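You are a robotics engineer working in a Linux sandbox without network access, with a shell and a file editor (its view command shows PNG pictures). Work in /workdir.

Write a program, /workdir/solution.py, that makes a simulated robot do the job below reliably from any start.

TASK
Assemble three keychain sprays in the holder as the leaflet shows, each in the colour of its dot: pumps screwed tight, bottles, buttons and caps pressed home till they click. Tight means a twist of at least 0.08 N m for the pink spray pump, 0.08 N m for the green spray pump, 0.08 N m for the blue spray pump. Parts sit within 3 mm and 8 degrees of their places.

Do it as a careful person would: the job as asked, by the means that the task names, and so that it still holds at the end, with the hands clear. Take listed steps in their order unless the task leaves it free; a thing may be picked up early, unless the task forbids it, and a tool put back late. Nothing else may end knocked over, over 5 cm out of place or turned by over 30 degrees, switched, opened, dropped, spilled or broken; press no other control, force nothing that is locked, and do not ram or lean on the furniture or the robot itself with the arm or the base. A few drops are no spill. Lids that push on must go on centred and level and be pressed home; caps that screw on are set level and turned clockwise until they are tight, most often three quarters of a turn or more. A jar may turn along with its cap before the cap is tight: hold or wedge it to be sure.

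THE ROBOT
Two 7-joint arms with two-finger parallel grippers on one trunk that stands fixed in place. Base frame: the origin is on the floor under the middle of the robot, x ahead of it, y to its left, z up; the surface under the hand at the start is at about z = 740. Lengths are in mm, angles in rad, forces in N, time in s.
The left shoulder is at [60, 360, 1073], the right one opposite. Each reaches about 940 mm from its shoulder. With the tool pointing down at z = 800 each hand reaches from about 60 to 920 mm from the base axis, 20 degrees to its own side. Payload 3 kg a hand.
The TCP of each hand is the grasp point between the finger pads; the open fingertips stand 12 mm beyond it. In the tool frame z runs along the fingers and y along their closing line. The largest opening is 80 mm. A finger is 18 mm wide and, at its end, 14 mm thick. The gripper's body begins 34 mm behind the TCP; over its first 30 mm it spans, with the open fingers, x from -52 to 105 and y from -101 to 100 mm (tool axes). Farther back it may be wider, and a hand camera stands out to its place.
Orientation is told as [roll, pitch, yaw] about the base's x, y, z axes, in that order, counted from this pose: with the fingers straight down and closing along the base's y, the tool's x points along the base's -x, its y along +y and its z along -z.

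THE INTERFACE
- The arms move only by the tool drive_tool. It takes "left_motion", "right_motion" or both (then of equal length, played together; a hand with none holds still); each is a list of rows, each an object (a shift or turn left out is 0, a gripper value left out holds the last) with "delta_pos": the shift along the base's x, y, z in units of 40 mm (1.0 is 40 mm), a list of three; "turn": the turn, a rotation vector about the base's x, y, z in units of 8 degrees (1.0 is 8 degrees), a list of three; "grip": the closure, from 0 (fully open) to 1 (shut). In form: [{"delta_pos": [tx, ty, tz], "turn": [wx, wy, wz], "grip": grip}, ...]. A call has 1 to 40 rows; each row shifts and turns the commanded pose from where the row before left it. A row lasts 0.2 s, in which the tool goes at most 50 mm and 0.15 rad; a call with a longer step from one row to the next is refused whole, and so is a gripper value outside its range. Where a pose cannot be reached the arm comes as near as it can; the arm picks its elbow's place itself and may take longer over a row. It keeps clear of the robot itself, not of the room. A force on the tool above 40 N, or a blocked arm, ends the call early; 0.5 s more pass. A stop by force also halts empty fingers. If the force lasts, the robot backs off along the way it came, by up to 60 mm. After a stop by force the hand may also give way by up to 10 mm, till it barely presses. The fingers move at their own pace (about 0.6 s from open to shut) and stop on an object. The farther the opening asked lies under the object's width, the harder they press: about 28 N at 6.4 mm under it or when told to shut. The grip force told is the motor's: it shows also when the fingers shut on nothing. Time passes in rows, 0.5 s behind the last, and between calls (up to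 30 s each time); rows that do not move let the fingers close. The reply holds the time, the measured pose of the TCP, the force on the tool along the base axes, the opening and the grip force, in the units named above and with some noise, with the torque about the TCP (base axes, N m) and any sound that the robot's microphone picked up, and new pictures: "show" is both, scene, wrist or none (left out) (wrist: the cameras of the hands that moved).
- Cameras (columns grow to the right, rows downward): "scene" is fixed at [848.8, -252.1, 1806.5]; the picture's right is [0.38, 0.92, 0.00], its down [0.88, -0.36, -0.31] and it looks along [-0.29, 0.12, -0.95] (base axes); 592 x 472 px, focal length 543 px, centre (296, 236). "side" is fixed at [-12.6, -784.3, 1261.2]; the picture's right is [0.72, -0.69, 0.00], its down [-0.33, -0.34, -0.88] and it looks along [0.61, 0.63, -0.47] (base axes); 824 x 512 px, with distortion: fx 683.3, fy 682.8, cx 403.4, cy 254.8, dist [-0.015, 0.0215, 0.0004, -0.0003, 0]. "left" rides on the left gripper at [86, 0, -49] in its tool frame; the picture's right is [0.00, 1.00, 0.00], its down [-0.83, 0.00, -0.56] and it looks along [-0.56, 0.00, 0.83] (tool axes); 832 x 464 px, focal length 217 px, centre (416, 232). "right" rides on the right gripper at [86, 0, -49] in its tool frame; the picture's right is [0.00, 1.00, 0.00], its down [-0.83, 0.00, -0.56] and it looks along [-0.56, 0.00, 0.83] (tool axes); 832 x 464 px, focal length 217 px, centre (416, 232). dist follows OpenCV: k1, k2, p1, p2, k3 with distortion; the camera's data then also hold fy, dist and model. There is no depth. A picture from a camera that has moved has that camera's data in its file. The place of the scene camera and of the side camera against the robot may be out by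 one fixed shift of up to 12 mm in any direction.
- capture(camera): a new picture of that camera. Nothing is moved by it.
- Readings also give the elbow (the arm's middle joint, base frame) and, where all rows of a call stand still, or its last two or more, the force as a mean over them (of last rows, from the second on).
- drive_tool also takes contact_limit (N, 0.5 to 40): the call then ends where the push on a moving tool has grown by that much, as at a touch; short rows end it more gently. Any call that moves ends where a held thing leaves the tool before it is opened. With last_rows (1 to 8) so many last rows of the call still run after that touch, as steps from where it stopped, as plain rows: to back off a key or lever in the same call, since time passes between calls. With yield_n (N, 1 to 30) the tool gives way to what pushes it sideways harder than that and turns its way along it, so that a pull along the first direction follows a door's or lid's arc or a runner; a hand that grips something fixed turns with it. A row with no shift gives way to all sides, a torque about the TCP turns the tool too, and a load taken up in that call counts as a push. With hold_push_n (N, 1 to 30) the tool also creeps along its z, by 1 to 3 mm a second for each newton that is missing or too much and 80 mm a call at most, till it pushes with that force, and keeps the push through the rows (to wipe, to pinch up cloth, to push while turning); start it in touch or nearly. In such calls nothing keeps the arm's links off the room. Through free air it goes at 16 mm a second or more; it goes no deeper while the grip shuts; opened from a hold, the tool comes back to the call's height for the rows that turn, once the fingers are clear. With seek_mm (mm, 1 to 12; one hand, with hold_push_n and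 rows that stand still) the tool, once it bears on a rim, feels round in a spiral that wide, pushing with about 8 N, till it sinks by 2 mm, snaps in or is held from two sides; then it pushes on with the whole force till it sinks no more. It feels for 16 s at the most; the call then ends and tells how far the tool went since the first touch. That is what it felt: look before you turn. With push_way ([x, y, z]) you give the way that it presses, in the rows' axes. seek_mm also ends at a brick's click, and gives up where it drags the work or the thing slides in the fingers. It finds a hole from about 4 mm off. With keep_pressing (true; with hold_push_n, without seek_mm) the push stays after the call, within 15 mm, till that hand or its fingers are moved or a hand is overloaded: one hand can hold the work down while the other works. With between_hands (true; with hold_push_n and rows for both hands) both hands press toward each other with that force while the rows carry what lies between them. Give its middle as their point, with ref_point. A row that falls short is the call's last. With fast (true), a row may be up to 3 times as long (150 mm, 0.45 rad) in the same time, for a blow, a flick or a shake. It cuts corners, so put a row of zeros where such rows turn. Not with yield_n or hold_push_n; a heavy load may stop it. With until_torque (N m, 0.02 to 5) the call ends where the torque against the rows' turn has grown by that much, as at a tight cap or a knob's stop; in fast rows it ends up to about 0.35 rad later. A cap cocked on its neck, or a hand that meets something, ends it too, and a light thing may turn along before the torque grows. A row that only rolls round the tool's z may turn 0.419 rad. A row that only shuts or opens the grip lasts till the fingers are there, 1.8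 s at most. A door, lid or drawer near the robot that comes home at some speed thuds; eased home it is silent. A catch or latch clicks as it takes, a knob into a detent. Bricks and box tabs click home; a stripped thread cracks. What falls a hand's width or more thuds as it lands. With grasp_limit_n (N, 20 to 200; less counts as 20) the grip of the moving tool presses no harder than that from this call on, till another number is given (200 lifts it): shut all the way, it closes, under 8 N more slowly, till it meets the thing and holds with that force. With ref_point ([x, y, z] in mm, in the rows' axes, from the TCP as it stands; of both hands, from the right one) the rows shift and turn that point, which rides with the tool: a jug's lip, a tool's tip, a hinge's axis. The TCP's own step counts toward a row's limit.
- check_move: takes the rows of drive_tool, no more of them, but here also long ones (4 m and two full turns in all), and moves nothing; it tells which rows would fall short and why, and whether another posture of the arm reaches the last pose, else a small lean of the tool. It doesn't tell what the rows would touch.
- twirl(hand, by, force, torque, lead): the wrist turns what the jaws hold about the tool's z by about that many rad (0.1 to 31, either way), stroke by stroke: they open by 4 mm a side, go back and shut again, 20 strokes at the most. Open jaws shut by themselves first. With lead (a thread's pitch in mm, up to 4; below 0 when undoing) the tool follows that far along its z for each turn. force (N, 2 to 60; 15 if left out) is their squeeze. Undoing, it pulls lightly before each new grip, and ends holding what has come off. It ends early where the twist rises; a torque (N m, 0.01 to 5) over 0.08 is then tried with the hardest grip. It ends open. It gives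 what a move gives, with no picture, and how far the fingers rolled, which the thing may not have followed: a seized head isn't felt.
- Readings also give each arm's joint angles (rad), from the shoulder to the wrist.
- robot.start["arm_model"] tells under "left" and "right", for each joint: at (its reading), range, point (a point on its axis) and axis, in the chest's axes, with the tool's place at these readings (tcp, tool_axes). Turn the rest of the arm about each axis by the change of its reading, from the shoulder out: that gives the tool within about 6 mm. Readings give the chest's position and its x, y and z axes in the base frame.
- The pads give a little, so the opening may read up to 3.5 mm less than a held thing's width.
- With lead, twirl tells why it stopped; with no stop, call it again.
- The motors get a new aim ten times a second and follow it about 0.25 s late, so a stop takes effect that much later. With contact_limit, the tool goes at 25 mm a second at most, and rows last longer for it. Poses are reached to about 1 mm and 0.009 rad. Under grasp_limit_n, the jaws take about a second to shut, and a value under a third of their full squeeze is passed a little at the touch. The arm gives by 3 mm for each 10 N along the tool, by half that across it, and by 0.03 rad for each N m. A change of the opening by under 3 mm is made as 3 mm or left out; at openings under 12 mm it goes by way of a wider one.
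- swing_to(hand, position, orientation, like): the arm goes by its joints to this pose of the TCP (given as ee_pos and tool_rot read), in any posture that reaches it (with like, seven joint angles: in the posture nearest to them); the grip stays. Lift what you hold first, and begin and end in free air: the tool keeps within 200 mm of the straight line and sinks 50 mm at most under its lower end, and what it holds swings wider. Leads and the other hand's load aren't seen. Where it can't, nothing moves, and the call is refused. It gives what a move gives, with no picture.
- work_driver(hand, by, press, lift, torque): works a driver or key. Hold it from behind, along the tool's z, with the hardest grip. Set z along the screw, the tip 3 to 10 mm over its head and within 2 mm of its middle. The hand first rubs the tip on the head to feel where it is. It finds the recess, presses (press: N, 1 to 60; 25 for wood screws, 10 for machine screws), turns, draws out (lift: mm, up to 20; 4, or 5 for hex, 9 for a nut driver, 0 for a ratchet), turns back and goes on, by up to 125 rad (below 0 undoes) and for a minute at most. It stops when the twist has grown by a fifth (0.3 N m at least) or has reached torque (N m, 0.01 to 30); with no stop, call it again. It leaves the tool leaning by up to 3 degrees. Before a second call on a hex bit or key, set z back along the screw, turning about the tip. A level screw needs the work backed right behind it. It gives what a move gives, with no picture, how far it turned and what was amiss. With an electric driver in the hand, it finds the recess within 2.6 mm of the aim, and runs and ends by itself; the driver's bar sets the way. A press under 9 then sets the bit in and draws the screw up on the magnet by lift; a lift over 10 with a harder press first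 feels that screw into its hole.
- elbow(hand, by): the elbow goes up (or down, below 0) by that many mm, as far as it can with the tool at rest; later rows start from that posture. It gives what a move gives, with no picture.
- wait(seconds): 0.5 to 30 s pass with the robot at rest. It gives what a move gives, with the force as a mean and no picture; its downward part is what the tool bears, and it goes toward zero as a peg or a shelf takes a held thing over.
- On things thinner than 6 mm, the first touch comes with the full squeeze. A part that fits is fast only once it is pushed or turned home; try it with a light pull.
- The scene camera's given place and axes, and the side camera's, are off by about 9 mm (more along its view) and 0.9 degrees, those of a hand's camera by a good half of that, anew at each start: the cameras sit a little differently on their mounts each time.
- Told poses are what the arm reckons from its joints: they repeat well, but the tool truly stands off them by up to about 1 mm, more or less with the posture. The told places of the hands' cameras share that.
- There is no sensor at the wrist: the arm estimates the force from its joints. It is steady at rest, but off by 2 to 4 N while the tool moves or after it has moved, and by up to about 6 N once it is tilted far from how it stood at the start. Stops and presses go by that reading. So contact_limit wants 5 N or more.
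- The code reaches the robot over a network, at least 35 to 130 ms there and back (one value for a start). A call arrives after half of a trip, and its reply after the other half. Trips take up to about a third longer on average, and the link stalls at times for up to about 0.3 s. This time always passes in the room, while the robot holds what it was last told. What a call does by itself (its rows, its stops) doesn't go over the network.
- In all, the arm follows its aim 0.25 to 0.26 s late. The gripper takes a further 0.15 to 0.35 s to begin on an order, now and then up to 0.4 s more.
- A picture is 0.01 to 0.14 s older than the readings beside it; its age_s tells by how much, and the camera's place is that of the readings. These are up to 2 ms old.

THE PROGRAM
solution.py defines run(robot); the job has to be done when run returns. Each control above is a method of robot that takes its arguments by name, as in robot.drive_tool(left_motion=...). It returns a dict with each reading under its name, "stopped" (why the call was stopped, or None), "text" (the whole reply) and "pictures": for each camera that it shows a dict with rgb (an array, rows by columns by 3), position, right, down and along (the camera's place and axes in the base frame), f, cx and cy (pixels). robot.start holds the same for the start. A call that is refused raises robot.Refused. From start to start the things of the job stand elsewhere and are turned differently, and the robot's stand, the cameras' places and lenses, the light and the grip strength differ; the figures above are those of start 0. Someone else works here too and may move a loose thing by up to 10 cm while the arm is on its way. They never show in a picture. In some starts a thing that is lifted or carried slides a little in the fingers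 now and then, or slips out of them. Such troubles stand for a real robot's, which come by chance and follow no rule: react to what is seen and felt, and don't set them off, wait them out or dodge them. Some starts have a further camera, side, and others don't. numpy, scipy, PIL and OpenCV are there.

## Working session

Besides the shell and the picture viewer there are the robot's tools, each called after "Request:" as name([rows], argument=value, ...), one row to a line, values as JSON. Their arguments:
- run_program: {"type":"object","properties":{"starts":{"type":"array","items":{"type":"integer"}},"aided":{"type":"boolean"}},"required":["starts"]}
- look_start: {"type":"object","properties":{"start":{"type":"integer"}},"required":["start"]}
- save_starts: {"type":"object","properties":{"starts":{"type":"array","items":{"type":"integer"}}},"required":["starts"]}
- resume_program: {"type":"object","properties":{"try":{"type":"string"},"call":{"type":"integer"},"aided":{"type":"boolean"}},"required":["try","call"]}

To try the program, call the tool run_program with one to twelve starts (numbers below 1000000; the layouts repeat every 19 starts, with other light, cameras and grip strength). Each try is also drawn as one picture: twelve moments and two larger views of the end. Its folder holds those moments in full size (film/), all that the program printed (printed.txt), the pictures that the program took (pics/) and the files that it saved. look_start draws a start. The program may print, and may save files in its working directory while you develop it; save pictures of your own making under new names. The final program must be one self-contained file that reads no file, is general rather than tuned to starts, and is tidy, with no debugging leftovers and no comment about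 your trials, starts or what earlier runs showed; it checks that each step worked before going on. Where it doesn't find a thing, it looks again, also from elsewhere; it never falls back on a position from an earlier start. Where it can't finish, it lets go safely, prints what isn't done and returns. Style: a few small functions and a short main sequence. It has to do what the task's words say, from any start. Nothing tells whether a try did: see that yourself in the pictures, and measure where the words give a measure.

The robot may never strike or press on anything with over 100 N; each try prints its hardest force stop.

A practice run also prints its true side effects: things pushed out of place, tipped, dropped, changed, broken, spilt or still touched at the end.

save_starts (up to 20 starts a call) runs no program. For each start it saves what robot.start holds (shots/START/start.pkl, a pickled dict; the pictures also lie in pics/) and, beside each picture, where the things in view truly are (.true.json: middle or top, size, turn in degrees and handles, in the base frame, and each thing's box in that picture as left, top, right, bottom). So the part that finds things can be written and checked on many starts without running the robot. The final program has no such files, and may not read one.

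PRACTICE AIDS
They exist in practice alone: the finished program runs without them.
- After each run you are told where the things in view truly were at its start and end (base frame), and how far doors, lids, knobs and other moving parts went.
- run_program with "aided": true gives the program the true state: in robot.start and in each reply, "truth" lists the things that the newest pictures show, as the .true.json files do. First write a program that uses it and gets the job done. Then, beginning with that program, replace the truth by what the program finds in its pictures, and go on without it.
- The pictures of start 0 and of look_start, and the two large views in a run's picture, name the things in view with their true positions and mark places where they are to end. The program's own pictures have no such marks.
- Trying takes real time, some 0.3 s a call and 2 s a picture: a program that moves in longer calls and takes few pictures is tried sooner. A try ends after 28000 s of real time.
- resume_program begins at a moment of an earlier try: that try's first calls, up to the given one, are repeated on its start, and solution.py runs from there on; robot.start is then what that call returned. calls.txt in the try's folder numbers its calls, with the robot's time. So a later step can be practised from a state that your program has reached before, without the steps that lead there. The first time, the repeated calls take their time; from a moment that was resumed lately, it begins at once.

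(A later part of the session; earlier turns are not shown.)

```bash
cd /workdir && cat src/h_work.py
```

```text
# ------------------------------------------------------------------ handling a part

def clear_of_floor(arm):
    """Where the fingertips are very low, feel for the floor and keep just over it, so that they do not rub on it."""
    if room([arm.tool], arm.width, arm.bench.floor, 2) < 2:
        arm.line(shift(z=-8) @ arm.tool, 10, contact_limit=6)
        arm.line(shift(z=1) @ arm.tool)


def close_in(arm, goal):
    """Bring the open hand round a part, gently, and give up if it meets something on the way."""
    arm.line(goal @ shift(z=-APPROACH + 12))
    arm.line(goal, 25, contact_limit=7)
    if norm((arm.tool - goal)[:3, 3]) > 3.5:
        raise Trouble(f'the {arm.name} hand met something')
    clear_of_floor(arm)


def take(arm, part, grasp, views):
    """Pick the part up, after a last look from just over it."""
    bench = arm.bench
    bench.other(arm).park()
    arm.grip(grasp.opening)
    arm.swing(part.pose @ grasp.reach @ shift(z=-APPROACH))
    view = arm.look()
    if not is_there(bench, part, [view]):
        raise Trouble(f'the {part} has been moved')
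    settle(bench, part, views + [view])
    tool = part.pose @ grasp.reach
    way = way_out(bench, part, tool, grasp.hold, min(grasp.opening, part.kind.width))
    close_in(arm, tool)
    width = TUBE if grasp.use == 'pass' and part.kind is PUMP else part.kind.width
    x, _, z = apply(inv(tool), arm.tool[:3, 3])
    arm.pinch(part, grasp.hold @ shift(x, 0, z), *((0, grasp.opening - 5) if grasp.use == 'move' else (width, width)))
    for T in way or [tool @ shift(z=-APPROACH)]:
        arm.line(T, 70)


def hand_over(giver):
    """Pass the held part to the other hand, which takes it from its top."""
    part, taker = giver.part, giver.bench.other(giver)
    for _ in range(3):
        place = meeting(giver, part, giver.hold)
        if place is None:
            raise Trouble(f'there is no room to pass the {part} on')
        give, hold = place
        giver.swing(give)
        taker.grip(part.kind.width + 10)
        taker.swing(give @ inv(giver.hold) @ hold @ shift(z=-APPROACH - 10))
        if measure_hold(giver, [giver.look(), taker.look()]) < 5:
            break
        taker.park()
    hold = (meeting(giver, part, giver.hold) or place)[1]
    goal = giver.tool @ inv(giver.hold) @ hold
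    close_in(taker, goal)
    taker.pinch(part, hold @ shift(z=(inv(goal) @ taker.tool)[2, 3]), part.kind.width, part.kind.width)
    giver.let_go()
    for arm in giver, taker:
        arm.line(arm.tool @ shift(z=-APPROACH))
    giver.park()
    return taker


def handy(bench, part, where):
    """Whether the part, lying so, could be taken squarely when its turn comes and the stacks have grown."""
    poses = [other.pose for other in bench.parts]
    for other in bench.parts:
        if KINDS.index(other.kind) <= KINDS.index(part.kind):
            other.pose = where if other is part else bench.seat(other)
    possible = any(plans(bench, part, [grasp for grasp in square_options(bench, part) if grasp.cost < 5]))
    for other, T in zip(bench.parts, poses):
        other.pose = T
    return possible


def free_places(arm):
    """Poses in which the held part could rest on the mat, the roomiest first."""
    bench, kind = arm.bench, arm.part.kind
    spots = apply(bench.origin, np.mgrid[-130:50:15, -360:361:15, -19:-18].reshape(3, -1).T)
    tall = bench.screens + [s for part in bench.parts for s in moved(bench.seat(part), part.kind.solids)]
    merit = (np.minimum(distance(spots + (0, 0, 10), bench.things()), 70) + 0.4 * np.minimum(distance(spots, tall), 110)
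             - 0.04 * np.abs(spots[:, 1] - arm.side * 170))
    attitudes = [resting(kind, T @ inv(arm.hold)) for T in (arm.tool, DOWN)] + [spin(y=45) @ DOWN @ inv(arm.hold)]
    for attitude in attitudes:
        attitude[:3, 3] = 0
        points, left = apply(attitude, skin(kind.solids, 3)), merit.copy()
        lifted = shift(*-(points.min(0) + points.max(0))[:2] / 2, -points[:, 2].min()) @ attitude
        for _ in range(6 * ((attitude @ arm.hold)[2, 2] < -0.55)):
            spot = spots[np.argmax(left)]
            left[norm(spots - spot, axis=1) < 50] = -np.inf
            poses = shift(*spot) @ spin(z=np.arange(0, 360, 30)) @ lifted
            yield from sorted(poses, key=lambda T: arm.bother(T @ arm.hold) - 0.5 * T[0, 2])


def has_room(arm, where, margin):
    """Whether the held part can be lowered straight to a pose, and the hand then be drawn back."""
    way, things, opening = shift(z=np.arange(4, 60, 11)) @ where, arm.bench.things(), min(arm.width + 12, 80)
    return (gap_to(apply(way, skin(arm.part.kind.solids, 5)), things).min() > margin and
            room(way @ arm.hold, opening, things) > 0.6 * margin and
            can_reach(arm, arm.part, way[0] @ arm.hold, opening))


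def over_free_place(arm):
    """Bring the held part over a free spot, if possible one from which it can be taken well; return its pose there."""
    def places(margin):
        return islice((T for T in free_places(arm) if has_room(arm, T, margin)), 16)

    roomy = list(places(12))
    for where in chain((T for T in roomy if handy(arm.bench, arm.part, T)), roomy, places(4)):
        with suppress(NoWay):
            arm.swing(shift(z=55) @ where @ arm.hold)
            return where
    raise Trouble(f'there is no room to put the {arm.part} down')


def set_down(arm):
    goal = over_free_place(arm) @ arm.hold
    arm.line(shift(z=20) @ goal)
    lower(arm, goal, 1.5)
    where = arm.tool @ inv(arm.hold)
    clear_of_floor(arm)
    arm.part.pose = where
    arm.let_go()
    arm.line(arm.tool @ shift(z=-APPROACH))


def pick(bench, part, squarely=True):
    """Measure the part and take it, or else a neighbour that is in the way: the arm, and what its grasp is good for."""
    arm = bench.nearest_arms(part)[0]
    views = inspect(arm, part)
    for options in [square_options] * (squarely and orient(arm, part, views)) + [loose_options]:
        for taker, grasp in islice(plans(bench, part, options(bench, part)), 8):
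            with suppress(NoWay):
                take(taker, part, grasp, views)
                return taker, grasp.use
    loose = [other for other in bench.parts if other is not part and not other.fitted and other.pose is not None]
    if not (squarely and loose):
        raise Trouble(f'there is no way to take the {part}')
    return pick(bench, min(loose, key=lambda other: distance(part.pose[None, :3, 3], other.solids())[0]), False)


def fetch(bench, part):
    """Get the part into a hand that holds it from its top, and return that arm."""
    for _ in range(5):
        arm, use = pick(bench, part)
        if use != 'move':
            return hand_over(arm) if use == 'pass' else arm
        set_down(arm)
    raise Trouble(f'the {part} could not be brought upright')


# ------------------------------------------------------------------ fitting a part

TORQUE = 0.14       # N m, well over what counts as tight
PITCH, THREAD = 3, 6


def lower(arm, goal, beyond=5):
    """Lower the hand till it touches, and tell how far over the goal it then is."""
    if (arm.tool - goal)[2, 3] < 14 or not arm.line(shift(z=12) @ goal, 25, contact_limit=6):
        arm.line(shift(z=-beyond) @ goal, 10, contact_limit=6)
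    return (arm.tool - goal)[2, 3]


def push(arm, force):
    arm.drive([{}] * 6, hold_push_n=force, push_way=[0, 0, -1])


def press(arm, clicks, forces):
    """Push down harder and harder till there has been a click, and tell whether there has."""
    for force in forces:
        if arm.bench.clicks == clicks:
            push(arm, force)
    return arm.bench.clicks > clicks


def feel_in(arm, goal):
    """Lower the part onto its seat and press it; on a rim, feel round, then try a little aside. Tell if it is on."""
    kind, clicks = arm.part.kind, arm.bench.clicks

    def on_rim():
        return (arm.tool - goal)[2, 3] > kind.rim and arm.bench.clicks == clicks

    for x, y in ((0, 0), (1.7, 0), (-1.7, 0), (0, 1.7), (0, -1.7), (3.4, 0), (-3.4, 0)):
        aim = shift(*goal[:2, :2] @ (x, y)) @ goal
        if x or y:
            arm.line(shift(z=4 + max(0, kind.rim + 2 - (arm.tool - goal)[2, 3])) @ arm.tool, 30)
            arm.line(shift(z=(arm.tool - goal)[2, 3]) @ aim, 30)
        if lower(arm, aim) < 30 and on_rim() and not (x or y):
            push(arm, 8)
            if on_rim():
                arm.drive([{}] * 3, hold_push_n=8, seek_mm=4)
        if not on_rim() and (press(arm, clicks, kind.pushes) or kind not in (BUTTON, CAP)):
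            return True
    return False


def put_on(arm):
    """Bring the held part over its stack, see how it sits in the fingers, and tell whether it then goes on."""
    bench, part = arm.bench, arm.part
    stack = [s for other in bench.parts if other.fitted and other.colour == part.colour for s in other.solids()]
    rise = hull(bench.screens[0], *stack)[:, 2].max() - hull(*moved(bench.seat(part), part.kind.solids))[:, 2].min()

    def goal():
        seat = best_seat(arm, part, arm.hold)
        if seat is None:
            raise Trouble(f'the {part} cannot be brought to its seat')
        return seat @ arm.hold

    arm.swing(shift(z=rise + 35) @ goal())
    for _ in range(2):
        view = arm.look()
        measure_hold(arm, [view] + (side_views(arm) if part.kind in (BOTTLE, PUMP) else []))
        track_holder(bench, [view])
        arm.swing(shift(z=rise + 12) @ (aim := goal()))
        if feel_in(arm, aim):
            return True
        arm.line(shift(z=rise + 35) @ aim, 60)
    return False


def press_with_fingertips(arm, part):
    """Press the top of a stack, and tell whether it has clicked or is right down."""
    top = hull(*part.solids())[:, 2].max()
    goal, clicks = shift(*part.pose[:2, 3], top + 12) @ spin(z=heading(-arm.tool[:3, 0])) @ DOWN, arm.bench.clicks
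    arm.grip(0)
    arm.line(shift(z=15) @ goal)
    lower(arm, goal)
    home = press(arm, clicks, (12, *BOTTLE.pushes)) or (arm.tool - goal)[2, 3] < 1
    arm.line(shift(z=45) @ goal)
    return home


def screw_tight(arm, part):
    """Grip the pump anew, upright, and turn it till it is tight and down its thread; if it won't go, undo it again."""
    goal = shift(*part.pose[:2, 3], part.pose[2, 3] + part.kind.tips + 12) @ spin(z=heading(-arm.tool[:3, 0])) @ DOWN
    arm.line(shift(z=THREAD) @ goal, 30)
    reply = arm.call('twirl', hand=arm.name, by=31, force=20, torque=TORQUE, lead=PITCH)
    if 'twist' in (reply['stopped'] or '') and reply['fingers rolled'] > 1.6 * np.pi * THREAD / PITCH:
        return True
    arm.call('twirl', hand=arm.name, by=-16, force=30, lead=-PITCH)
    arm.grip(part.kind.width + 12)
    return False


def check_seat(arm, part):
    view = arm.look()
    track_holder(arm.bench, [view])
    part.pose = arm.bench.seat(part)
    if not is_there(arm.bench, part, [view]):
        raise Trouble(f'the {part} is not on its seat')


def bearing(arm, part):
    """How far from the dot a seated collar's ring or button's nozzle points; a quarter turn if it is hidden."""
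    view = arm.look()
    if part.kind is COLLAR:
        return key_ring(part, view)
    turn, seen = nozzle(arm.bench, part, view)
    return turn if seen else 90


def turn_to_dot(arm, part):
    """Turn a seated collar or button to the dot; going a little too far and back leaves the stack straight."""
    def tool(turn=0, height=0):
        return part.pose @ from_top(part.kind.tips + height, 180 + turn)

    arm.grip(part.kind.width + 12)
    arm.swing(tool(height=50))
    for _ in range(8):
        arm.line(tool(height=20))
        turn = bearing(arm, part)
        if abs(turn) < 4:
            break
        close_in(arm, tool(turn / 2))
        arm.grip(0)
        arm.line(tool(-turn / 2 - 2 * np.sign(turn)))
        arm.line(tool(-turn / 2))
        arm.let_go()
    else:
        print(f'Not done: the {part} was not seen to point at its dot')
    arm.line(tool(height=50))


def turn_over(arm):
    """Take the held part to be upside down, and let the other hand take it by its lower end."""
    arm.hold = spin(x=180) @ arm.hold
    return hand_over(arm)


def fit_part(arm):
    """Put the held part on its stack and make it fast; press again while a click is missing or has been undone."""
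    bench, part, clicks = arm.bench, arm.part, arm.bench.clicks
    if not (put_on(arm) or part.kind is CAP and put_on(arm := turn_over(arm))):
        raise Trouble(f'the {part} does not go on')
    arm.let_go()
    part.pose = bench.seat(part)
    part.fast = screw_tight(arm, part) if part.kind is PUMP else bench.clicks > clicks
    arm.line(shift(z=50) @ arm.tool)
    earlier_clicks = sum(bool(other.fitted and other.kind.pushes) for other in bench.parts)
    if part.kind.pushes and bench.clicks - bench.pops <= earlier_clicks:
        part.fast |= press_with_fingertips(arm, part)
    if not part.fast and (part.kind.pushes or part.kind is PUMP):
        raise Trouble(f'the {part} is not fast')
    check_seat(arm, part)
    if part.kind.faces_dot:
        turn_to_dot(arm, part)
    part.fitted = True


# ------------------------------------------------------------------ the job

def back_off(arm):
    """Free the hand: draw it back along its fingers, put down what it holds, and park it."""
    if arm.part is None and arm.width < 12:
        arm.grip(14)
    if room([arm.tool], arm.width, arm.bench.obstacles(arm), 30) < 30:
        arm.line(arm.tool @ shift(z=-APPROACH - 15), 60)
    if arm.part:
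        set_down(arm)
    arm.park()


def next_step(bench):
    """Clear one part out of a corner that the stacks would shut, or else fit the next one."""
    loose = [part for part in bench.parts if not part.fitted]
    due = [part for part in loose if part.kind is loose[0].kind and part.pose is not None]
    if not due:
        raise Trouble(f'the {loose[0]} was not found')
    for part in loose:
        if part.pose is not None and part.chances:
            part.chances -= 1
            if not handy(bench, part, part.pose):
                set_down(pick(bench, part, squarely=False)[0])
            part.chances = 0
    part = next((part for part in due if any(plans(bench, part, square_options(bench, part)))), due[0])
    fit_part(fetch(bench, part))


def attempt(bench, step, *arguments):
    try:
        step(*arguments)
    except (Trouble, bench.robot.Refused, ValueError) as trouble:
        print(f'Trouble: {trouble}')


def assemble(bench):
    survey(bench)
    for _ in range(2 * len(bench.parts)):
        if not all(part.fitted for part in bench.parts):
            next_step(bench)


def run(robot):
    bench = Bench(robot)
    for _ in range(20):
        if not any(arm.part for arm in bench.arms):
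            attempt(bench, assemble, bench)
        for arm in sorted(bench.arms, key=lambda arm: arm.part is not None):
            attempt(bench, back_off, arm)
        if all(part.fitted for part in bench.parts):
            return
    print('Not done:', ', '.join(str(part) for part in bench.parts if not part.fitted))
```

```bash
cd /workdir && cat src/c_view.py src/e_bench.py
```

```text
# ------------------------------------------------------------------ pictures

# For each colour: its way in the plane of log(red/green), log(blue/green), and how far out it begins.
HUES = {'pink': ((0.97, 0.24), 0.18), 'green': ((-0.88, -0.47), 0.15), 'blue': ((-0.65, 0.76), 0.135)}
# For each colour: weights of red, green and blue that give nothing on the mat and the table.
TINTS = {'pink': (1, -1.45, 0.45), 'green': (-1, 1.45, -0.45), 'blue': (-1, 0, 1)}


def camera_pose(picture):
    T = shift(*picture['position'])
    T[:3, :3] = Rotation.from_matrix(np.c_[picture['right'], picture['down'], picture['along']]).as_matrix()
    return T


class View:
    """A picture with its camera's pose, its colours labelled, and the hand that shows in it."""

    def __init__(self, picture, white=None):
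        self.rgb, self.f = np.ascontiguousarray(picture['rgb']), picture['f']
        self.centre = np.array([picture['cx'], picture['cy']]) - 0.5
        self.camera = self.told = camera_pose(picture)
        self.tool, self.hand = None, []
        logs = np.log(cv2.GaussianBlur(self.rgb.astype(np.float32), (0, 0), 0.7) + 4)
        chroma = logs[..., ::2] - logs[..., 1:2]
        if white is None:
            white = np.median(chroma[::4, ::4][logs[::4, ::4, 1] >= np.median(logs[::4, ::4, 1])], axis=0)
        self.white, self.gain = white, np.exp([-white[0], 0, -white[1]])
        chroma -= white
        self.labels = np.full(chroma.shape[:2], -1, np.int8)
        for colour, ((a, b), least) in HUES.items():
            out, aside = chroma @ np.float32([a, b]), chroma @ np.float32([-b, a])
            self.labels[(out > least) & (np.abs(aside) < 0.45 * out + 0.03)] = COLOURS.index(colour)
        self.labels[[0, -1]] = self.labels[:, [0, -1]] = -1

    @property
    def eye(self):
        return self.camera[:3, 3]

    def project(self, points, camera=None):
        q = apply(inv(self.camera if camera is None else camera), points)
        return q[..., :2] / np.maximum(q[..., 2:], 1) * self.f + self.centre

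    def on_level(self, pixel, z):
        ray = self.camera[:3, :3] @ np.r_[(pixel - self.centre) / self.f, 1]
        return self.eye + ray * (z - self.eye[2]) / ray[2]

    def inside(self, pixels, margin=3):
        return ((pixels > margin) & (pixels < np.array(self.rgb.shape[1::-1]) - 1 - margin)).all(-1)

    def sees(self, points, solids=()):
        return self.inside(self.project(points)) & ~in_the_way(points, self.eye, self.hand + list(solids)).any(0)

    def labels_at(self, pixels):
        at = np.int_(np.clip(pixels + 0.5, 0, np.array(self.labels.shape[::-1]) - 1))
        return self.labels[at[..., 1], at[..., 0]]

    def richness(self, points, colour):
        """How strongly the colour shows at an array of points."""
        logs = np.log(self.sample(self.project(points)) + 2)
        return (logs[..., ::2] - logs[..., 1:2]) @ HUES[colour][0]

    def sample(self, pixels):
        """The balanced colours at an array of pixels."""
        flat = np.float32(pixels).reshape(-1, *pixels.shape[-2:])
        return cv2.remap(self.rgb, flat, None, cv2.INTER_LINEAR).reshape(*pixels.shape[:-1], 3) * self.gain


def dot_spots(view, colour):
    """The middles of the dot-sized patches of a colour, taken to lie at the holder's height."""
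    _, _, stats, centres = cv2.connectedComponentsWithStats(np.uint8(view.labels == COLOURS.index(colour)))
    spots = []
    for area, pixel in zip(stats[1:, 4], centres[1:]):
        place, right, down = [view.on_level(pixel + d, HOLDER_TOP) for d in ((0, 0), (1, 0), (0, 1))]
        size = np.sqrt(area * norm(np.cross(right - place, down - place)) * 4 / np.pi)
        if area > 5 and 0.6 < size / DOT_SIZE < 1.45 and norm(place[:2]) < 1000:
            spots.append(place)
    return spots


def dot_row(view):
    """The holder's pose and its colours from right to left, if the view shows its three dots."""
    rows = []
    for row in product(*[dot_spots(view, colour) for colour in COLOURS]):
        a, b, c = sorted(row, key=lambda place: place[1])
        error = max(abs(norm(a - c) / 2 - DOT_PITCH) / 3, norm((a + c) / 2 - b))
        if error < 2.5 and angle(c - a, (0, 1, 0)) < 20:
            order = [COLOURS[i] for i in np.argsort(np.array(row)[:, 1])]
            rows.append((error, pose(b, (0, 0, heading(c - a) - 90)) @ shift(x=DOT_TO_POCKET), order))
    return min(rows, key=first)[1:] if rows else None


def dot_pixel(view, colour, expected, within, solids=()):
    """Where the middle of a dot lies in the picture, or None if the dot is not wholly in view."""
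    place = min(dot_spots(view, colour), key=lambda spot: norm(spot - expected), default=None)
    if place is None or norm(place - expected) > within:
        return None
    offsets = np.stack(np.meshgrid(*[np.arange(-11, 11.5, 0.5)] * 2, [0]), -1)[:, :, 0]
    out = norm(offsets, axis=-1)
    for _ in range(2):
        tint = view.sample(view.project(place + offsets)) @ TINTS[colour]
        inner, outer = np.median(tint[out < 3.5]), np.median(tint[out > 8.5])
        weight = np.clip(((tint - outer) / max(inner - outer, 1) - 0.2) / 0.6, 0, 1) * (out < 9.5) + 1e-9
        place = place + np.tensordot(weight, offsets) / weight.sum()
    size = np.sqrt(weight.sum() / np.pi)
    if abs(size / DOT_SIZE - 1) < 0.15 and view.sees(place + 0.7 * offsets[::11, ::11].reshape(-1, 3), solids).all():
        return view.project(place)


def shape_middle(pixels):
    moments = cv2.moments(cv2.convexHull(np.float32(pixels)))
    return np.array([moments['m10'], moments['m01']]) / moments['m00']


def pad_pixel(views, pad):
    """Where the middle of a black finger pad lies in the pictures."""
    u, v = np.int_(views[0].project(apply(views[0].tool, pad.pose[:3, 3])))
    grey = np.median([view.rgb[v - 50:v + 50, u - 45:u + 45].mean(-1) for view in views], axis=0)
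    black = np.median(grey[45:55, 40:50])
    patches, _ = ndimage.label(ndimage.binary_opening(grey < black + 0.25 * (np.median(grey) - black), iterations=2))
    rows, columns = np.nonzero(patches == np.median(patches[45:55, 40:50]))
    return np.array([columns.mean() + u - 45, rows.mean() + v - 50])


def calibrate(views, holder, dots):
    """How a hand camera sits on its mount and where its arm finds the holder, from the dots and the open pads."""
    def unpack(x):
        return pose(x[:3], x[3:6]), holder @ pose(x[6:9], (0, 0, x[9]))

    def errors(x):
        fix, found = unpack(x)
        misses = [view.project(apply(found, dots[colour]), view.told @ fix) - pixel for view, colour, pixel in seen]
        for pad, pixel in pads:
            outline = views[0].project(apply(views[0].tool, corners(pad)), views[0].told @ fix)
            misses.append(shape_middle(outline) - pixel)
        return np.r_[np.ravel(misses), x * (0.03, 0.03, 0.02, 0.3, 0.3, 0.3, 0, 0, 0.2, 0)]

    x, pads = np.zeros(10), []
    for within in (35, 6):
        seen = [(view, colour, dot_pixel(view, colour, apply(unpack(x)[1], dots[colour]), within))
                for view in views for colour in COLOURS]
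        seen = [entry for entry in seen if entry[2] is not None]
        if len(seen) < 7:
            return None
        result = least_squares(lambda dx: errors(x + dx - 1), np.ones(10), loss='soft_l1', f_scale=0.3, diff_step=0.01)
        x = x + result.x - 1
        for view in views:
            view.camera = view.told @ unpack(x)[0]
        pads = [(pad, pad_pixel(views, pad)) for pad in OPEN_PADS]
    return unpack(x)



# ------------------------------------------------------------------ the bench

class Bench:
    """The robot's two arms and what is known about the things in front of them."""

    def __init__(self, robot):
        self.robot, self.readings = robot, dict(robot.start)
        self.arms = [Arm(self, 'left'), Arm(self, 'right')]
        self.origin = None      # where the holder was found,
        self.holder = None      # and where it is now
        self.dots = {}
        self.floor = self.fixtures = self.furniture = self.screens = []
        self.surveys = self.clicks = self.pops = 0
        self.parts = [Part(kind, colour) for kind in KINDS for colour in COLOURS]

    def other(self, arm):
        return self.arms[arm is self.arms[0]]

    def nearest_arms(self, part):
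        return sorted(self.arms, key=lambda arm: -arm.side * part.pose[1, 3])

    def things(self, but=None):
        """What stands on or round the table."""
        return self.fixtures + [s for part in self.parts if part is not but for s in part.solids()]

    def obstacles(self, arm):
        return self.floor + self.things() + self.other(arm).body()

    def seat(self, part):
        return self.holder @ shift(0, self.dots[part.colour][1], part.kind.seat) @ spin(z=180)

    def round(self, part):
        """What may hide the part in a picture, each solid with its colour."""
        return ([(None, s) for s in self.screens] +
                [(p.colour, s) for p in self.parts if p is not part for s in p.solids()[:len(p.kind.shapes)]])

    def set_origin(self, origin):
        self.origin = self.holder = origin
        self.floor = moved(origin, [TABLE, MAT])
        self.set_holder(origin)
        for arm in self.arms:
            arm.rest[1, 3] = origin[1, 3] - 50 + arm.side * 470

    def set_holder(self, holder):
        for part in self.parts:
            part.pose = holder @ inv(self.holder) @ part.pose if part.fitted else part.pose
        self.holder = holder
        self.screens = moved(holder, [HOLDER]) + moved(self.origin, RACK + LEAFLET + CLUTTER)
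        self.fixtures = self.screens + moved(self.origin, [WALL] + POSTS)
        self.furniture = self.floor + self.fixtures


def find_holder(bench):
    """Find the row of dots in the first pictures, or else in new ones from higher up."""
    def views():
        pictures = bench.robot.start['pictures']
        yield from (View(pictures[name]) for name in ('right', 'left', 'scene'))
        for (x, y), arm in product(((480, 180), (400, 260), (560, 160)), bench.arms):
            arm.swing(shift(x, arm.side * y, 1020) @ DOWN)
            yield arm.look()

    row = next(filter(None, map(dot_row, views())), None)
    if row is None:
        raise Trouble('the holder was not found')
    bench.set_origin(row[0])
    bench.dots = {colour: (-DOT_TO_POCKET, DOT_PITCH * i, 0) for i, colour in enumerate(row[1], -1)}


def track_holder(bench, views):
    """Follow the holder, which slides on the mat when it is pushed, by those of its dots that show."""
    rows = [row[0] for row in map(dot_row, views) if row and norm((row[0] - bench.holder)[:2, 3]) > 12]
    if len(rows) > 2:
        bench.set_holder(shift(z=bench.holder[2, 3] - HOLDER_TOP) @ rows[0])
    solids = [s for part in bench.parts for s in part.solids()[:len(part.kind.shapes)]]
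    solids += [s for arm in bench.arms for s in moved(arm.tool, arm.load())]
    slopes, misses = [], []
    for colour, (x, y, _) in bench.dots.items():
        dot = apply(bench.holder, (x, y, 0))
        pixels = [dot_pixel(view, colour, dot, 12, solids) for view in views]
        seen = [view.on_level(pixel, dot[2]) for view, pixel in zip(views, pixels) if pixel is not None]
        if seen:
            slopes += [(1, 0, -np.radians(y)), (0, 1, np.radians(x))]
            misses += list((np.median(seen, axis=0) - dot) @ bench.holder[:3, :2])
    if misses:
        stiff = np.diag([1, 1, 2]) * (0.15 if np.abs(misses).max() > 1.7 else 1.7)
        x, y, yaw = np.linalg.lstsq(np.r_[stiff, slopes], np.r_[0, 0, 0, misses])[0]
        bench.set_holder(bench.holder @ pose((x, y, 0), (0, 0, yaw)))


def view_from(arm, tools):
    """A picture from the first of the poses that the arm can take."""
    arm.grip(80)
    for tool in islice((T for T in tools if room([T], 80, arm.bench.obstacles(arm)) > 10 and arm.reaches(T)), 3):
        with suppress(NoWay):
            arm.swing(tool)
            return arm.look()
    raise NoWay(f'the {arm.name} arm finds no place to look from')


def tour(bench, arm):
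    """Pictures of the arm's half of the bench and of the holder, from all sides and each time a little elsewhere."""
    views, (dx, dy, height) = [], ((0, 0, 180), (25, 40, 200), (-20, -30, 195))[bench.surveys % 3]
    bench.other(arm).park()
    for x, y, yaw in ((-170, 270, 0), (-150, 0, 0), (-40, -120, 65), (160, 250, 180), (100, 430, -85), (-70, 190, -65)):
        eye = bench.origin @ shift(x + dx, arm.side * (y + dy), height)
        turns = spin(z=arm.side * (yaw + np.array([0, 25, -25, 50, -50])))
        with suppress(NoWay):
            views.append(view_from(arm, eye @ turns @ shift(x=86) @ DOWN))
    return views


def measure_holder(bench, tours):
    """Calibrate both hand cameras on the holder's dots, and make the arms agree on where it stands."""
    found = [calibrate(views, bench.holder, bench.dots) for views in tours]
    if any(result is None for result in found):
        raise Trouble("the holder's dots were not seen well enough")
    (_, left), (_, right) = found
    bench.set_origin(pose((left + right)[:3, 3] / 2, turn_between(left, right) / 2) @ shift(*-left[:3, 3]) @ left)
    for arm, views, (fix, holder) in zip(bench.arms, tours, found):
        arm.fix, arm.bias = fix, shift(*(bench.holder - holder)[:3, 3])
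        arm.white = np.median([view.white for view in views], axis=0)
        for view in views:
            view.camera = arm.bias @ view.camera


def survey(bench):
    """Look over the whole bench and find every part that is not fitted yet."""
    if bench.origin is None:
        find_holder(bench)
    tours = [tour(bench, arm) for arm in bench.arms]
    bench.surveys += 1
    if bench.arms[0].white is None:
        measure_holder(bench, tours)
    for part in bench.parts:
        part.pose = part.pose if part.fitted else None
    views = tours[0] + tours[1]
    track_holder(bench, views)
    for colour in COLOURS:
        part = next((part for part in bench.parts if part.colour == colour and not part.fitted), None)
        if part and bench.surveys > 1:
            share, T = match(part, bench.seat(part), views, bench.round(part))
            part.pose = T if share > 0.5 and abs(T[2, 3] - bench.seat(part)[2, 3] - 3) < 5 else None
            part.fitted = part.fast and part.pose is not None
    search(bench, views)
```

```bash
cd /workdir && cat src/f_grasp.py src/g_look.py
```

```text
# ------------------------------------------------------------------ choosing a grasp

# The use is to 'fit' the part, to 'pass' it to the other hand, or only to 'move' it to where it can be taken better.
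# reach is the open tool's pose in the part's frame, and hold the same once the fingers have shut.
Grasp = namedtuple('Grasp', 'cost use reach hold opening')
APPROACH = 45


def from_top(tips, roll):
    return spin(z=roll) @ shift(z=tips + 12) @ DOWN


def rolls(kind):
    return range(0, 360, 90 if kind.square else 10)


@cache
def square_grasps(kind):
    """The grasps that hold a part squarely: from its top to fit it, and from its side or foot to pass it on."""
    found = [(0.4 * higher + kind.faces_dot * min(abs(roll - 180) / 25, 2.5), 'fit',
              from_top(kind.tips + higher, roll), kind.width)
             for roll in rolls(kind) for higher in (0, 2 if kind is COLLAR else 4)]
    for roll, lean, (depth, cost) in product(rolls(kind), range(75, 181, 15), ((9, 0), (7, 0.2), (5, 0.6))):
        hold = spin(z=roll) @ spin(y=-lean) @ DOWN @ shift(z=depth - 12)
        top = apply(hold, [(-9, 0, 12), (9, 0, 12)])[:, 2].max()
        for lower in {PUMP: (0, 15), COLLAR: ()}.get(kind, [0]):
            found.append((2 + cost + abs(lean - 90) / 60 + lower / 15, 'pass', shift(z=kind.split - lower - top) @ hold,
                          TUBE if kind is PUMP else kind.width))
    return [Grasp(cost + tight, use, hold, hold, max(width + spare, 13))
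            for cost, use, hold, width in found for spare, tight in ((14, 0), (8, 1))]


def handles(kind):
    """Where a part can be pinched at all: a cost, a frame whose y is the closing line, and whether it may roll."""
    half = kind.solids[0].half
    spots = [(abs(share), share * half[2]) for share in (-0.6, 0, 0.6)]
    spots += {PUMP: [(0.5, -28), (1, -40), (1.5, -52), (2, -64)], BOTTLE: [(1, 44)]}.get(kind, [])
    found = [(cost, shift(z=z) @ spin(z=roll), not kind.square)
             for cost, z in spots for roll in rolls(kind)[::1 if kind.square else 3]]
    if kind not in (BOTTLE, COLLAR):
        points = [(7, 0, 3)] if kind is PUMP else [(0, 0, 0), (half[0] - 4, 0, 0)]
        found += [(1 + point[0] / half[0], spin(z=roll) @ shift(*point) @ spin(x=side), False)
                  for point in points for roll in range(0, 360, 30) for side in (90, -90)]
    return map(np.array, zip(*found))


def crowding(bench, part, tools, openings):
    """A cost, for each of many poses of the hand, of leaning and of coming near things; high where it would touch."""
    tips = ROUGH_FINGERS + np.sign(ROUGH_FINGERS) * (0, 0.5, 0) * np.reshape(openings, (-1, 1, 1))
    hand = np.concatenate([apply(tools, ROUGH_PALM), apply(tools, tips)], 1)
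    gap, over = gap_to(hand, bench.things(part), 12), gap_to(hand, bench.floor, 2)
    faults = np.clip([3 - gap, 1.3 - over, 40 * (tools[:, 2, 2] + 0.6)], 0, None).sum(0)
    return 5 * (1 + tools[:, 2, 2]) + 5 * np.exp(-np.maximum(gap, 0) / 4) + 3 * faults


def square_options(bench, part):
    grasps = [grasp for grasp in square_grasps(part.kind) if part.pose[2, :3] @ grasp.reach[:3, 2] < -0.6]
    if not grasps:
        return []
    costs, _, reaches, _, openings = map(np.array, zip(*grasps))
    costs += crowding(bench, part, part.pose @ reaches, openings)
    return [grasp._replace(cost=cost) for cost, grasp in zip(costs, grasps) if cost < 7]


def loose_options(bench, part):
    """Search for grasps of a part in a tight corner; the fingers may meet it askew and draw it in as they shut."""
    base, frames, rolling = handles(part.kind)
    own, random = skin(part.kind.solids, part.kind.width / 7), np.random.default_rng(bench.surveys)
    low, high = np.array([(-20, -1000, -6, 2.5, -40, -33), (20, 1000, 6, 9, 40, 33)])

    def build(i, x):
        roll, lean, aside, depth, skew, offset = x.T
        hold = frames[i] @ spin(z=roll * rolling[i]) @ spin(y=lean) @ DOWN @ shift(aside, 0, depth - 12)
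        return hold @ spin(z=skew) @ shift(y=offset), hold

    def rate(i, x):
        reach, hold = build(i, x)
        between = apply(inv(reach), own)
        swept = (np.abs(between[..., 0]) < 11) & (between[..., 2] < 14)
        opening = np.maximum(2 * (np.abs(between[..., 1]) * swept).max(1) + 9, 13)
        sunk = -gap_to(apply(part.pose @ reach @ inv(hold), own[::7]), bench.floor + bench.things(part), 0)
        cost = (base[i] + (x[:, 2] / 6) ** 2 + ((9 - x[:, 3]) / 5) ** 2 + np.abs(x[:, 4]) / 15 + np.abs(x[:, 5]) / 12
                + 3 * np.clip([sunk - 4, opening - 79], 0, None).sum(0))
        return cost + crowding(bench, part, part.pose @ reach, opening), opening

    i, x = random.integers(len(frames), size=20000), random.uniform(low, high, (20000, 6))
    x[:, 4:] *= random.random((len(x), 2)) < 0.6
    down = np.flatnonzero((part.pose @ build(i, x)[0])[:, 2, 2] < -0.65)[:2000]
    costs = rate(i[down], x[down])[0]
    keep = np.argsort(costs)[:200]
    i, x, costs = i[down][keep], x[down][keep], costs[keep]
    for scale in np.geomspace(1.5, 0.25, 50):
        step = random.normal(size=x.shape) * (7, 7, 3, 2, 10, 8) * scale * (random.random(x.shape) < 0.5)
        tried = np.clip(x + step, low, high)
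        new = rate(i, tried)[0]
        x[new < costs], costs = tried[new < costs], np.minimum(new, costs)
    return [Grasp(cost, 'move', reach, hold, opening)
            for cost, reach, hold, opening in zip(costs, *build(i, x), rate(i, x)[1]) if cost < 14 and opening <= 80]


@cache
def hand_skin(opening):
    return np.concatenate([skin(fingers(opening), 4), PALM_SKIN])


def room(tools, opening, solids, within=15):
    """The least gap between the solids and the hand in these poses."""
    return gap_to(apply(np.array(tools), hand_skin(round(opening))), solids, within).min()


def can_reach(arm, part, tool, opening, back=APPROACH):
    """Whether the hand can come along its fingers to a pose by the part."""
    way, solids = tool @ shift(z=-np.linspace(0, back, 6)), arm.bench.things(part)
    return (room(way[:1], opening, arm.bench.floor, 1) > 0.7 and room(way, opening, solids, 2) > 1.4 and
            room(way[-1:], opening, solids, 7) > 6.5 and arm.reaches(way[0]) and arm.reaches(way[-1]))


def way_out(bench, part, tool, hold, width):
    """The poses by which a part is taken into the open: straight back, or sideways from under something."""
    solids, load = bench.things(part), skin(moved(inv(hold), part.kind.solids), 4)
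    for back, far, turn in product((14, 35, 85), (0, 35, 70), range(0, 360, 45)):
        start = tool @ shift(z=-back)
        aside = shift(*spin(z=turn)[:3, 0] * far) @ start
        way = np.array([start + (aside - start) * share for share in (0.25, 0.5, 0.75)] +
                       list(shift(z=np.arange(0, 76, 15)) @ aside))
        if (far or not turn) and gap_to(apply(way, load), solids, 2).min() > 1.5 and room(way, width, solids, 2) > 1.5:
            return [start] + [aside] * (far > 0) + [shift(z=50) @ aside]


def best_seat(arm, part, hold):
    """The part's pose on its seat, turned as suits the hand best; or None."""
    seats = arm.bench.seat(part) @ spin(z=np.arange(0, 1 if part.kind.faces_dot else 360, 90))
    opening = part.kind.width + 12
    costs = crowding(arm.bench, part, seats @ hold, opening) + [arm.bother(seat @ hold) for seat in seats]
    return next((seat for seat in seats[np.argsort(costs)] if can_reach(arm, part, seat @ hold, opening, 70)), None)


def meeting(giver, part, hold):
    """Where the hands pass a part over the mat, both leaning alike: the giver's pose and the taker's hold; or None."""
    bench, kind = giver.bench, part.kind
    taker, solids = bench.other(giver), bench.floor + bench.things(part)
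    lean = spin(x=taker.side * min(angle(hold[:3, 2], (0, 0, -1)) / 2, 86)) @ spin(z=taker.side * 90) @ DOWN
    roll = min(rolls(kind), key=lambda roll: (lean @ inv(hold) @ from_top(0, roll))[0, 0])
    giving = moved(hold, PALM + fingers(TUBE if kind is PUMP else kind.width))
    takes = from_top(np.arange(max(kind.tips, kind.split + 1.5), kind.solids[0].half[2] - 3, 0.5)[:24], roll)
    take = next((take for take in takes if room([take], kind.width + 10, giving, 2) > 1.3), None)
    if take is None:
        return None
    for z, x, y in product((100, 130, 160, 200), (-80, -120, -30), (0, -80, 80)):
        give = shift(bench.origin[0, 3] + x, y, HOLDER_TOP + z) @ lean
        where = give @ inv(hold)
        poses = where @ take, give, where @ take @ shift(z=-APPROACH), give @ shift(z=-APPROACH)
        if room(poses, kind.width + 10, solids) > 12 and gap_to(skin(moved(where, kind.solids), 6), solids) > 15:
            if taker.reaches(poses[0]) and giver.reaches(give) and taker.reaches(poses[2]):
                return give, take


def workable(arm, part, grasp):
    """Whether the arm can take the part so, bring it out, and do with it what the grasp is for."""
    tool = part.pose @ grasp.reach
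    if (room([grasp.reach], grasp.opening, part.kind.solids, 1) < 0.5 or not can_reach(arm, part, tool, grasp.opening)
            or not way_out(arm.bench, part, tool, grasp.hold, min(grasp.opening, part.kind.width))):
        return False
    if grasp.use == 'pass':
        place = meeting(arm, part, grasp.hold)
        return place is not None and best_seat(arm.bench.other(arm), part, place[1]) is not None
    return grasp.use == 'move' or best_seat(arm, part, grasp.hold) is not None


def plans(bench, part, grasps):
    """The arms and grasps, out of some, that would do for the part as it lies; best first."""
    options = [(grasp.cost + handicap + arm.bother(part.pose @ grasp.reach), arm, grasp)
               for arm, handicap in zip(bench.nearest_arms(part), (0, 1.5)) for grasp in grasps
               if norm(part.pose[:3, 3] - arm.joints.points[0]) < 940]
    return ((arm, grasp) for _, arm, grasp in sorted(options, key=first)[:120] if workable(arm, part, grasp))


# ------------------------------------------------------------------ looking closely

def resting(kind, T):
    """The pose, turned about the part's middle, in which it would lie still on a level surface."""
    ways = [spin(z=round(heading(T[2]) / 90) * 90 if kind.square else heading(T[2]))[:3, 0]] * (kind is not COLLAR)
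    ways += [(0, 0, 1)] * (kind is not PUMP) + [(0, 0, -1)] * (kind not in (PUMP, BOTTLE))
    up = T[:3, :3] @ max(ways, key=T[2, :3].dot)
    axis = np.cross(up, (0, 0, 1))
    return pose(T[:3, 3], axis / (norm(axis) + 1e-9) * angle(up, (0, 0, 1))) @ shift(*-T[:3, 3]) @ T


def settle(bench, part, views):
    """Fit the part to the views as lying flat on the mat or the table, where it nearly does."""
    kind = part.kind
    if not kind.square and abs(part.pose[2, 2]) < 0.8:
        part.pose = part.pose @ spin(z=heading(part.pose[2]))
    level = resting(kind, part.pose)
    if norm(turn_between(part.pose, level)) < min(12, 4 + 50 / kind.solids[0].half[2]):
        bottom = apply(level, corners(kind.solids[0]))[:, 2].min()
        drop = min([bottom - s.pose[2, 3] - s.half[2] for s in bench.floor], key=abs)
        part.pose = shift(z=-drop * (drop < 3)) @ level
        fit(part, views, bench.round(part), slack=(9, 9, 0.01 if drop < 3 else 9, 0.01, 0.01, 9), reaches=(4, 3))


def viewpoints(arm, part, views):
    """Poses of the tool from which its camera has a close view of the part that is unlike those taken; best first."""
    middle = part.pose[:3, 3]
    points, blockers = apply(part.pose, corners(part.kind.solids[0])[::3]), [s for _, s in arm.bench.round(part)]
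    options = []
    for yaw, height, back in product(range(0, 360, 20), (40, 70, 100, 135), (0, 45, -45)):
        tool = shift(*middle) @ spin(z=yaw) @ shift(-back, 0, height + part.kind.width / 2) @ DOWN
        way = (tool @ arm.mount)[:3, 3] - middle
        alike = sum(np.exp(-(angle(way, view.eye - middle) / 50) ** 2) for view in views)
        hidden = in_the_way(points, middle + way, blockers).any(0).mean()
        options.append((norm(way) / 50 + 3 * alike + 4 * hidden + arm.bother(tool) + (back < 0), tool))
    return [tool for _, tool in sorted(options, key=first)]


def side_views(arm):
    """A picture by the other arm of the held part, from the side on which a swivel in the fingers shows; or none."""
    other, lower_end, views = arm.bench.other(arm), apply(arm.tool @ inv(arm.hold), (0, 0, -20)), []
    yaws = [heading(arm.tool[:3, 1]) + side + aside for aside in (25, -25, 0) for side in (0, 180)]
    tools = [pose(lower_end, (0, 0, yaw)) @ shift(-back, 0, height) @ spin(y=-lean) @ DOWN
             for back, height, lean in ((170, 45, 25), (200, 70, 25), (250, 70, 0)) for yaw in yaws]
    with suppress(NoWay):
        views.append(view_from(other, sorted(tools, key=lambda tool: other.side * (lower_end - tool[:3, 3])[1] > 20)))
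    other.park()
    return views


def is_there(bench, part, views):
    """Whether the part's colour shows where the views see the inside of its main piece."""
    points, blockers = apply(part.pose, 0.75 * corners(part.kind.solids[0])), [s for _, s in bench.round(part)]
    labels = np.concatenate([view.labels_at(view.project(points))[view.sees(points, blockers)] for view in views])
    return len(labels) < 10 or np.mean(labels == COLOURS.index(part.colour)) > 0.55


def aligned(bench, part, view):
    """The part's pose, shifted across a view till it matches that one picture."""
    others, part, view = bench.round(part), Part(part.kind, part.colour, part.pose), copy(view)
    view.hand = []
    fit(part, [view], others, slack=(1, 1, 0.1, 0.1, 0.1, 0.1), axes=view.camera[:3, :3], reaches=(3, 3))
    return part.pose


def hollow(bench, part, views):
    """How sure the views are (-1 to 1) that a cup's open end is where its pose has it, and not at its other end."""
    end, hole, lip = part.kind.mouth
    ring = spin(z=np.arange(0, 360, 30))[:, :3, 0]
    ring /= np.abs(ring).max(1, keepdims=True) ** (0.8 * part.kind.square)
    total = weight = 0
    for view, sign in product(views, (1, -1)):
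        T = aligned(bench, part, view)
        points = apply(T, np.array([ring * r + (0, 0, sign * end) for r in (lip, hole, 0.65 * hole, 0.3 * hole)]))
        facing = np.cos(np.radians(angle(view.eye - points[0].mean(0), sign * end * T[:3, 2])))
        if facing > 0.4 and view.sees(points.reshape(-1, 3), [s for _, s in bench.round(part)]).all():
            light = np.log(view.sample(view.project(points)).mean(-1) + 8)
            darker = (np.quantile(light[0], 0.3) - np.quantile(light[1:], 0.12)) / 0.13
            uneven = np.ptp(np.quantile(light[1:], (0.1, 0.9))) / 0.065     # a cap is too clear to be dark inside
            total += sign * facing * np.clip((uneven if part.kind is CAP else darker) - 1, -1, 1)
            weight += facing
    return total / (weight + 0.5)


def nozzle(bench, part, view):
    """How far from its x a button's pale nozzle shows in a view, and how well the view faces it (0 if hidden)."""
    T = aligned(bench, part, view)
    turns = heading(apply(inv(T), view.eye)) + np.arange(-70, 71, 2)
    rich = view.richness(apply(T @ spin(z=turns), [(6.7, 0, z) for z in np.arange(-5, 3.5, 0.75)]), part.colour)
    rich = ndimage.uniform_filter(np.clip(rich / np.quantile(rich, 0.7), 0, 1), 3)
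    paler = rich[:, 1:-6] - rich[:, 6:-1]
    paler = paler[:, np.argmax(np.maximum(paler - 0.5 * paler.max(), 0).sum(0))]
    spots = ndimage.label(paler > 0.5 * paler.max())[0]
    spot = spots == spots[np.argmax(paler)]
    turn = np.average(turns[spot], weights=np.clip(paler[spot] / paler.max() - 0.5, 1e-9, 0.25))
    return turn, (paler.max() > 0.5 and not spot[[0, -1]].any()) * np.cos(np.radians(turn - turns.mean()))


def key_ring(part, view):
    """How far from its x a collar's tab and bright wire ring show in a view."""
    turns, rim = np.arange(-80, 81), spin(z=np.arange(-140, 141, 10))[:, :3, 0]

    def colours(points):
        return view.sample(view.project(apply(part.pose @ spin(z=turns), points)))

    rings = []
    for sag in range(-4, 5):
        inner, wire, outer = [np.log(colours(rim * radius + (28, 0, sag)).min(-1) + 8) for radius in (8, 10, 12)]
        rings.append(np.clip(np.minimum(wire - inner, wire - outer) / 0.25, -0.3, 1).mean(1))
    strips = np.array([colours([(x, y, 2) for x in (14, 16, 18)]).mean(1) @ TINTS[part.colour]
                       for y in (-4.5, -1.5, 1.5, 4.5)])
    tab = (strips[1:3].min(0) - strips[[0, 3]].mean(0)) / max(strips.max(), 1)
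    return turns[np.argmax(np.max(rings, axis=0) + 0.7 * tab)]


def locate(bench, part, views):
    """Fit the part to close views, and tell whether it is there."""
    middle, starts = part.pose[:3, 3], [part.pose]
    if part.kind in (BUTTON, CAP):
        starts += [shift(*middle)] + [pose(middle, (0, 0, yaw)) @ spin(y=90) for yaw in range(0, 180, 30)]
    share, part.pose = max([match(part, T, views, bench.round(part)) for T in starts], key=first)
    settle(bench, part, views)
    return share > 0.4 and is_there(bench, part, views)


def orient(arm, part, views):
    """Settle which end of a cup is its top, and where an upright button's nozzle points; tell whether that is sure.

    A standing cap is taken to be the right way up; if it is not, that is felt when it is fitted.
    """
    bench = arm.bench
    while part.kind.mouth:
        sure = part.pose[2, 2] if part.kind is CAP and abs(part.pose[2, 2]) > 0.7 else hollow(bench, part, views)
        part.pose = part.pose @ spin(x=180 * (sure < 0))
        if abs(sure) > 0.4:
            if part.kind is not BUTTON or part.pose[2, 2] < 0.7:
                break
            turn, seen = max((nozzle(bench, part, view) for view in views), key=itemgetter(1))
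            if seen:
                part.pose = part.pose @ spin(z=turn)
                break
        if len(views) == 7:
            return part.kind is CAP
        views.append(view_from(arm, viewpoints(arm, part, views)))
        if not locate(bench, part, views):
            raise Trouble(f'the {part} has been moved')
    return True


def inspect(arm, part):
    """Measure from close by how the part lies, following it if it has been moved, and return the views."""
    bench = arm.bench
    bench.other(arm).park()
    for _ in range(2):
        views = []
        for _ in range(2):
            views.append(view_from(arm, viewpoints(arm, part, views)))
        if locate(bench, part, views):
            return views
        part.pose = None
        search(bench, views)
        if part.pose is None:
            break
    raise Trouble(f'the {part} is not where it was')


def along_tube(T, axis, view):
    """A pump's pose, swivelled about an axis till its tube lies where a view shows it."""
    middle = T[:3, 3]
    poses = pose(middle, np.outer(np.arange(-15, 15.5, 0.5), axis)) @ shift(*-middle) @ T
    scores = tube_scores([(view, [], [])], middle, poses[:, :3, 2])
    return poses[int(np.median(np.flatnonzero(scores > 0.85 * scores.max())))] if scores.max() > 0.3 else T


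def measure_hold(arm, views):
    """Measure how the part sits in the fingers, in which it may have slid or swivelled; tell how far it has moved."""
    kind, tool, others, results = arm.part.kind, arm.tool, arm.bench.round(arm.part), []
    for view in views:
        view.hand = view.hand + moved(tool, fingers(arm.width))
    ray = apply(inv(tool), views[0].eye) - inv(arm.hold)[:3, 3]
    axes = (tool @ spin(y=np.degrees(np.arctan2(ray[0], ray[2]))))[:3, :3]
    for swivel, sunk in product((0, 12, -12, 24, -24), (0, 6)):
        held = Part(kind, arm.part.colour, tool @ shift(z=sunk) @ spin(y=swivel) @ inv(arm.hold))
        if kind is COLLAR:
            held.pose = variants(held, views, others)[0][0]
        share = fit(held, views, others, (4, 0.8, 4 if views[1:] else 0.6, 0.2, 2, 0.2), axes, (9, 7, 5, 3, 3))
        results.append((share - abs(swivel) / 120 - sunk / 60, held.pose))
    share, held.pose = max(results, key=first)
    if share < 0.2:
        raise Trouble(f'the {held} does not show in the hand')
    if kind is PUMP and arm.width > 2 * TUBE and views[1:]:
        held.pose = along_tube(held.pose, tool[:3, 1], views[-1])
    if kind is COLLAR:
        fit(held, views, others, (0.5, 0.5, 0.5, 0.2, 0.2, 9), tool[:3, :3], (4, 3))
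    points = hull(*kind.solids)
    slide = norm(apply(held.pose, points) - apply(tool @ inv(arm.hold), points), axis=1).max()
    if slide > 3 or views[1:]:
        arm.hold = inv(held.pose) @ tool
    return slide
```

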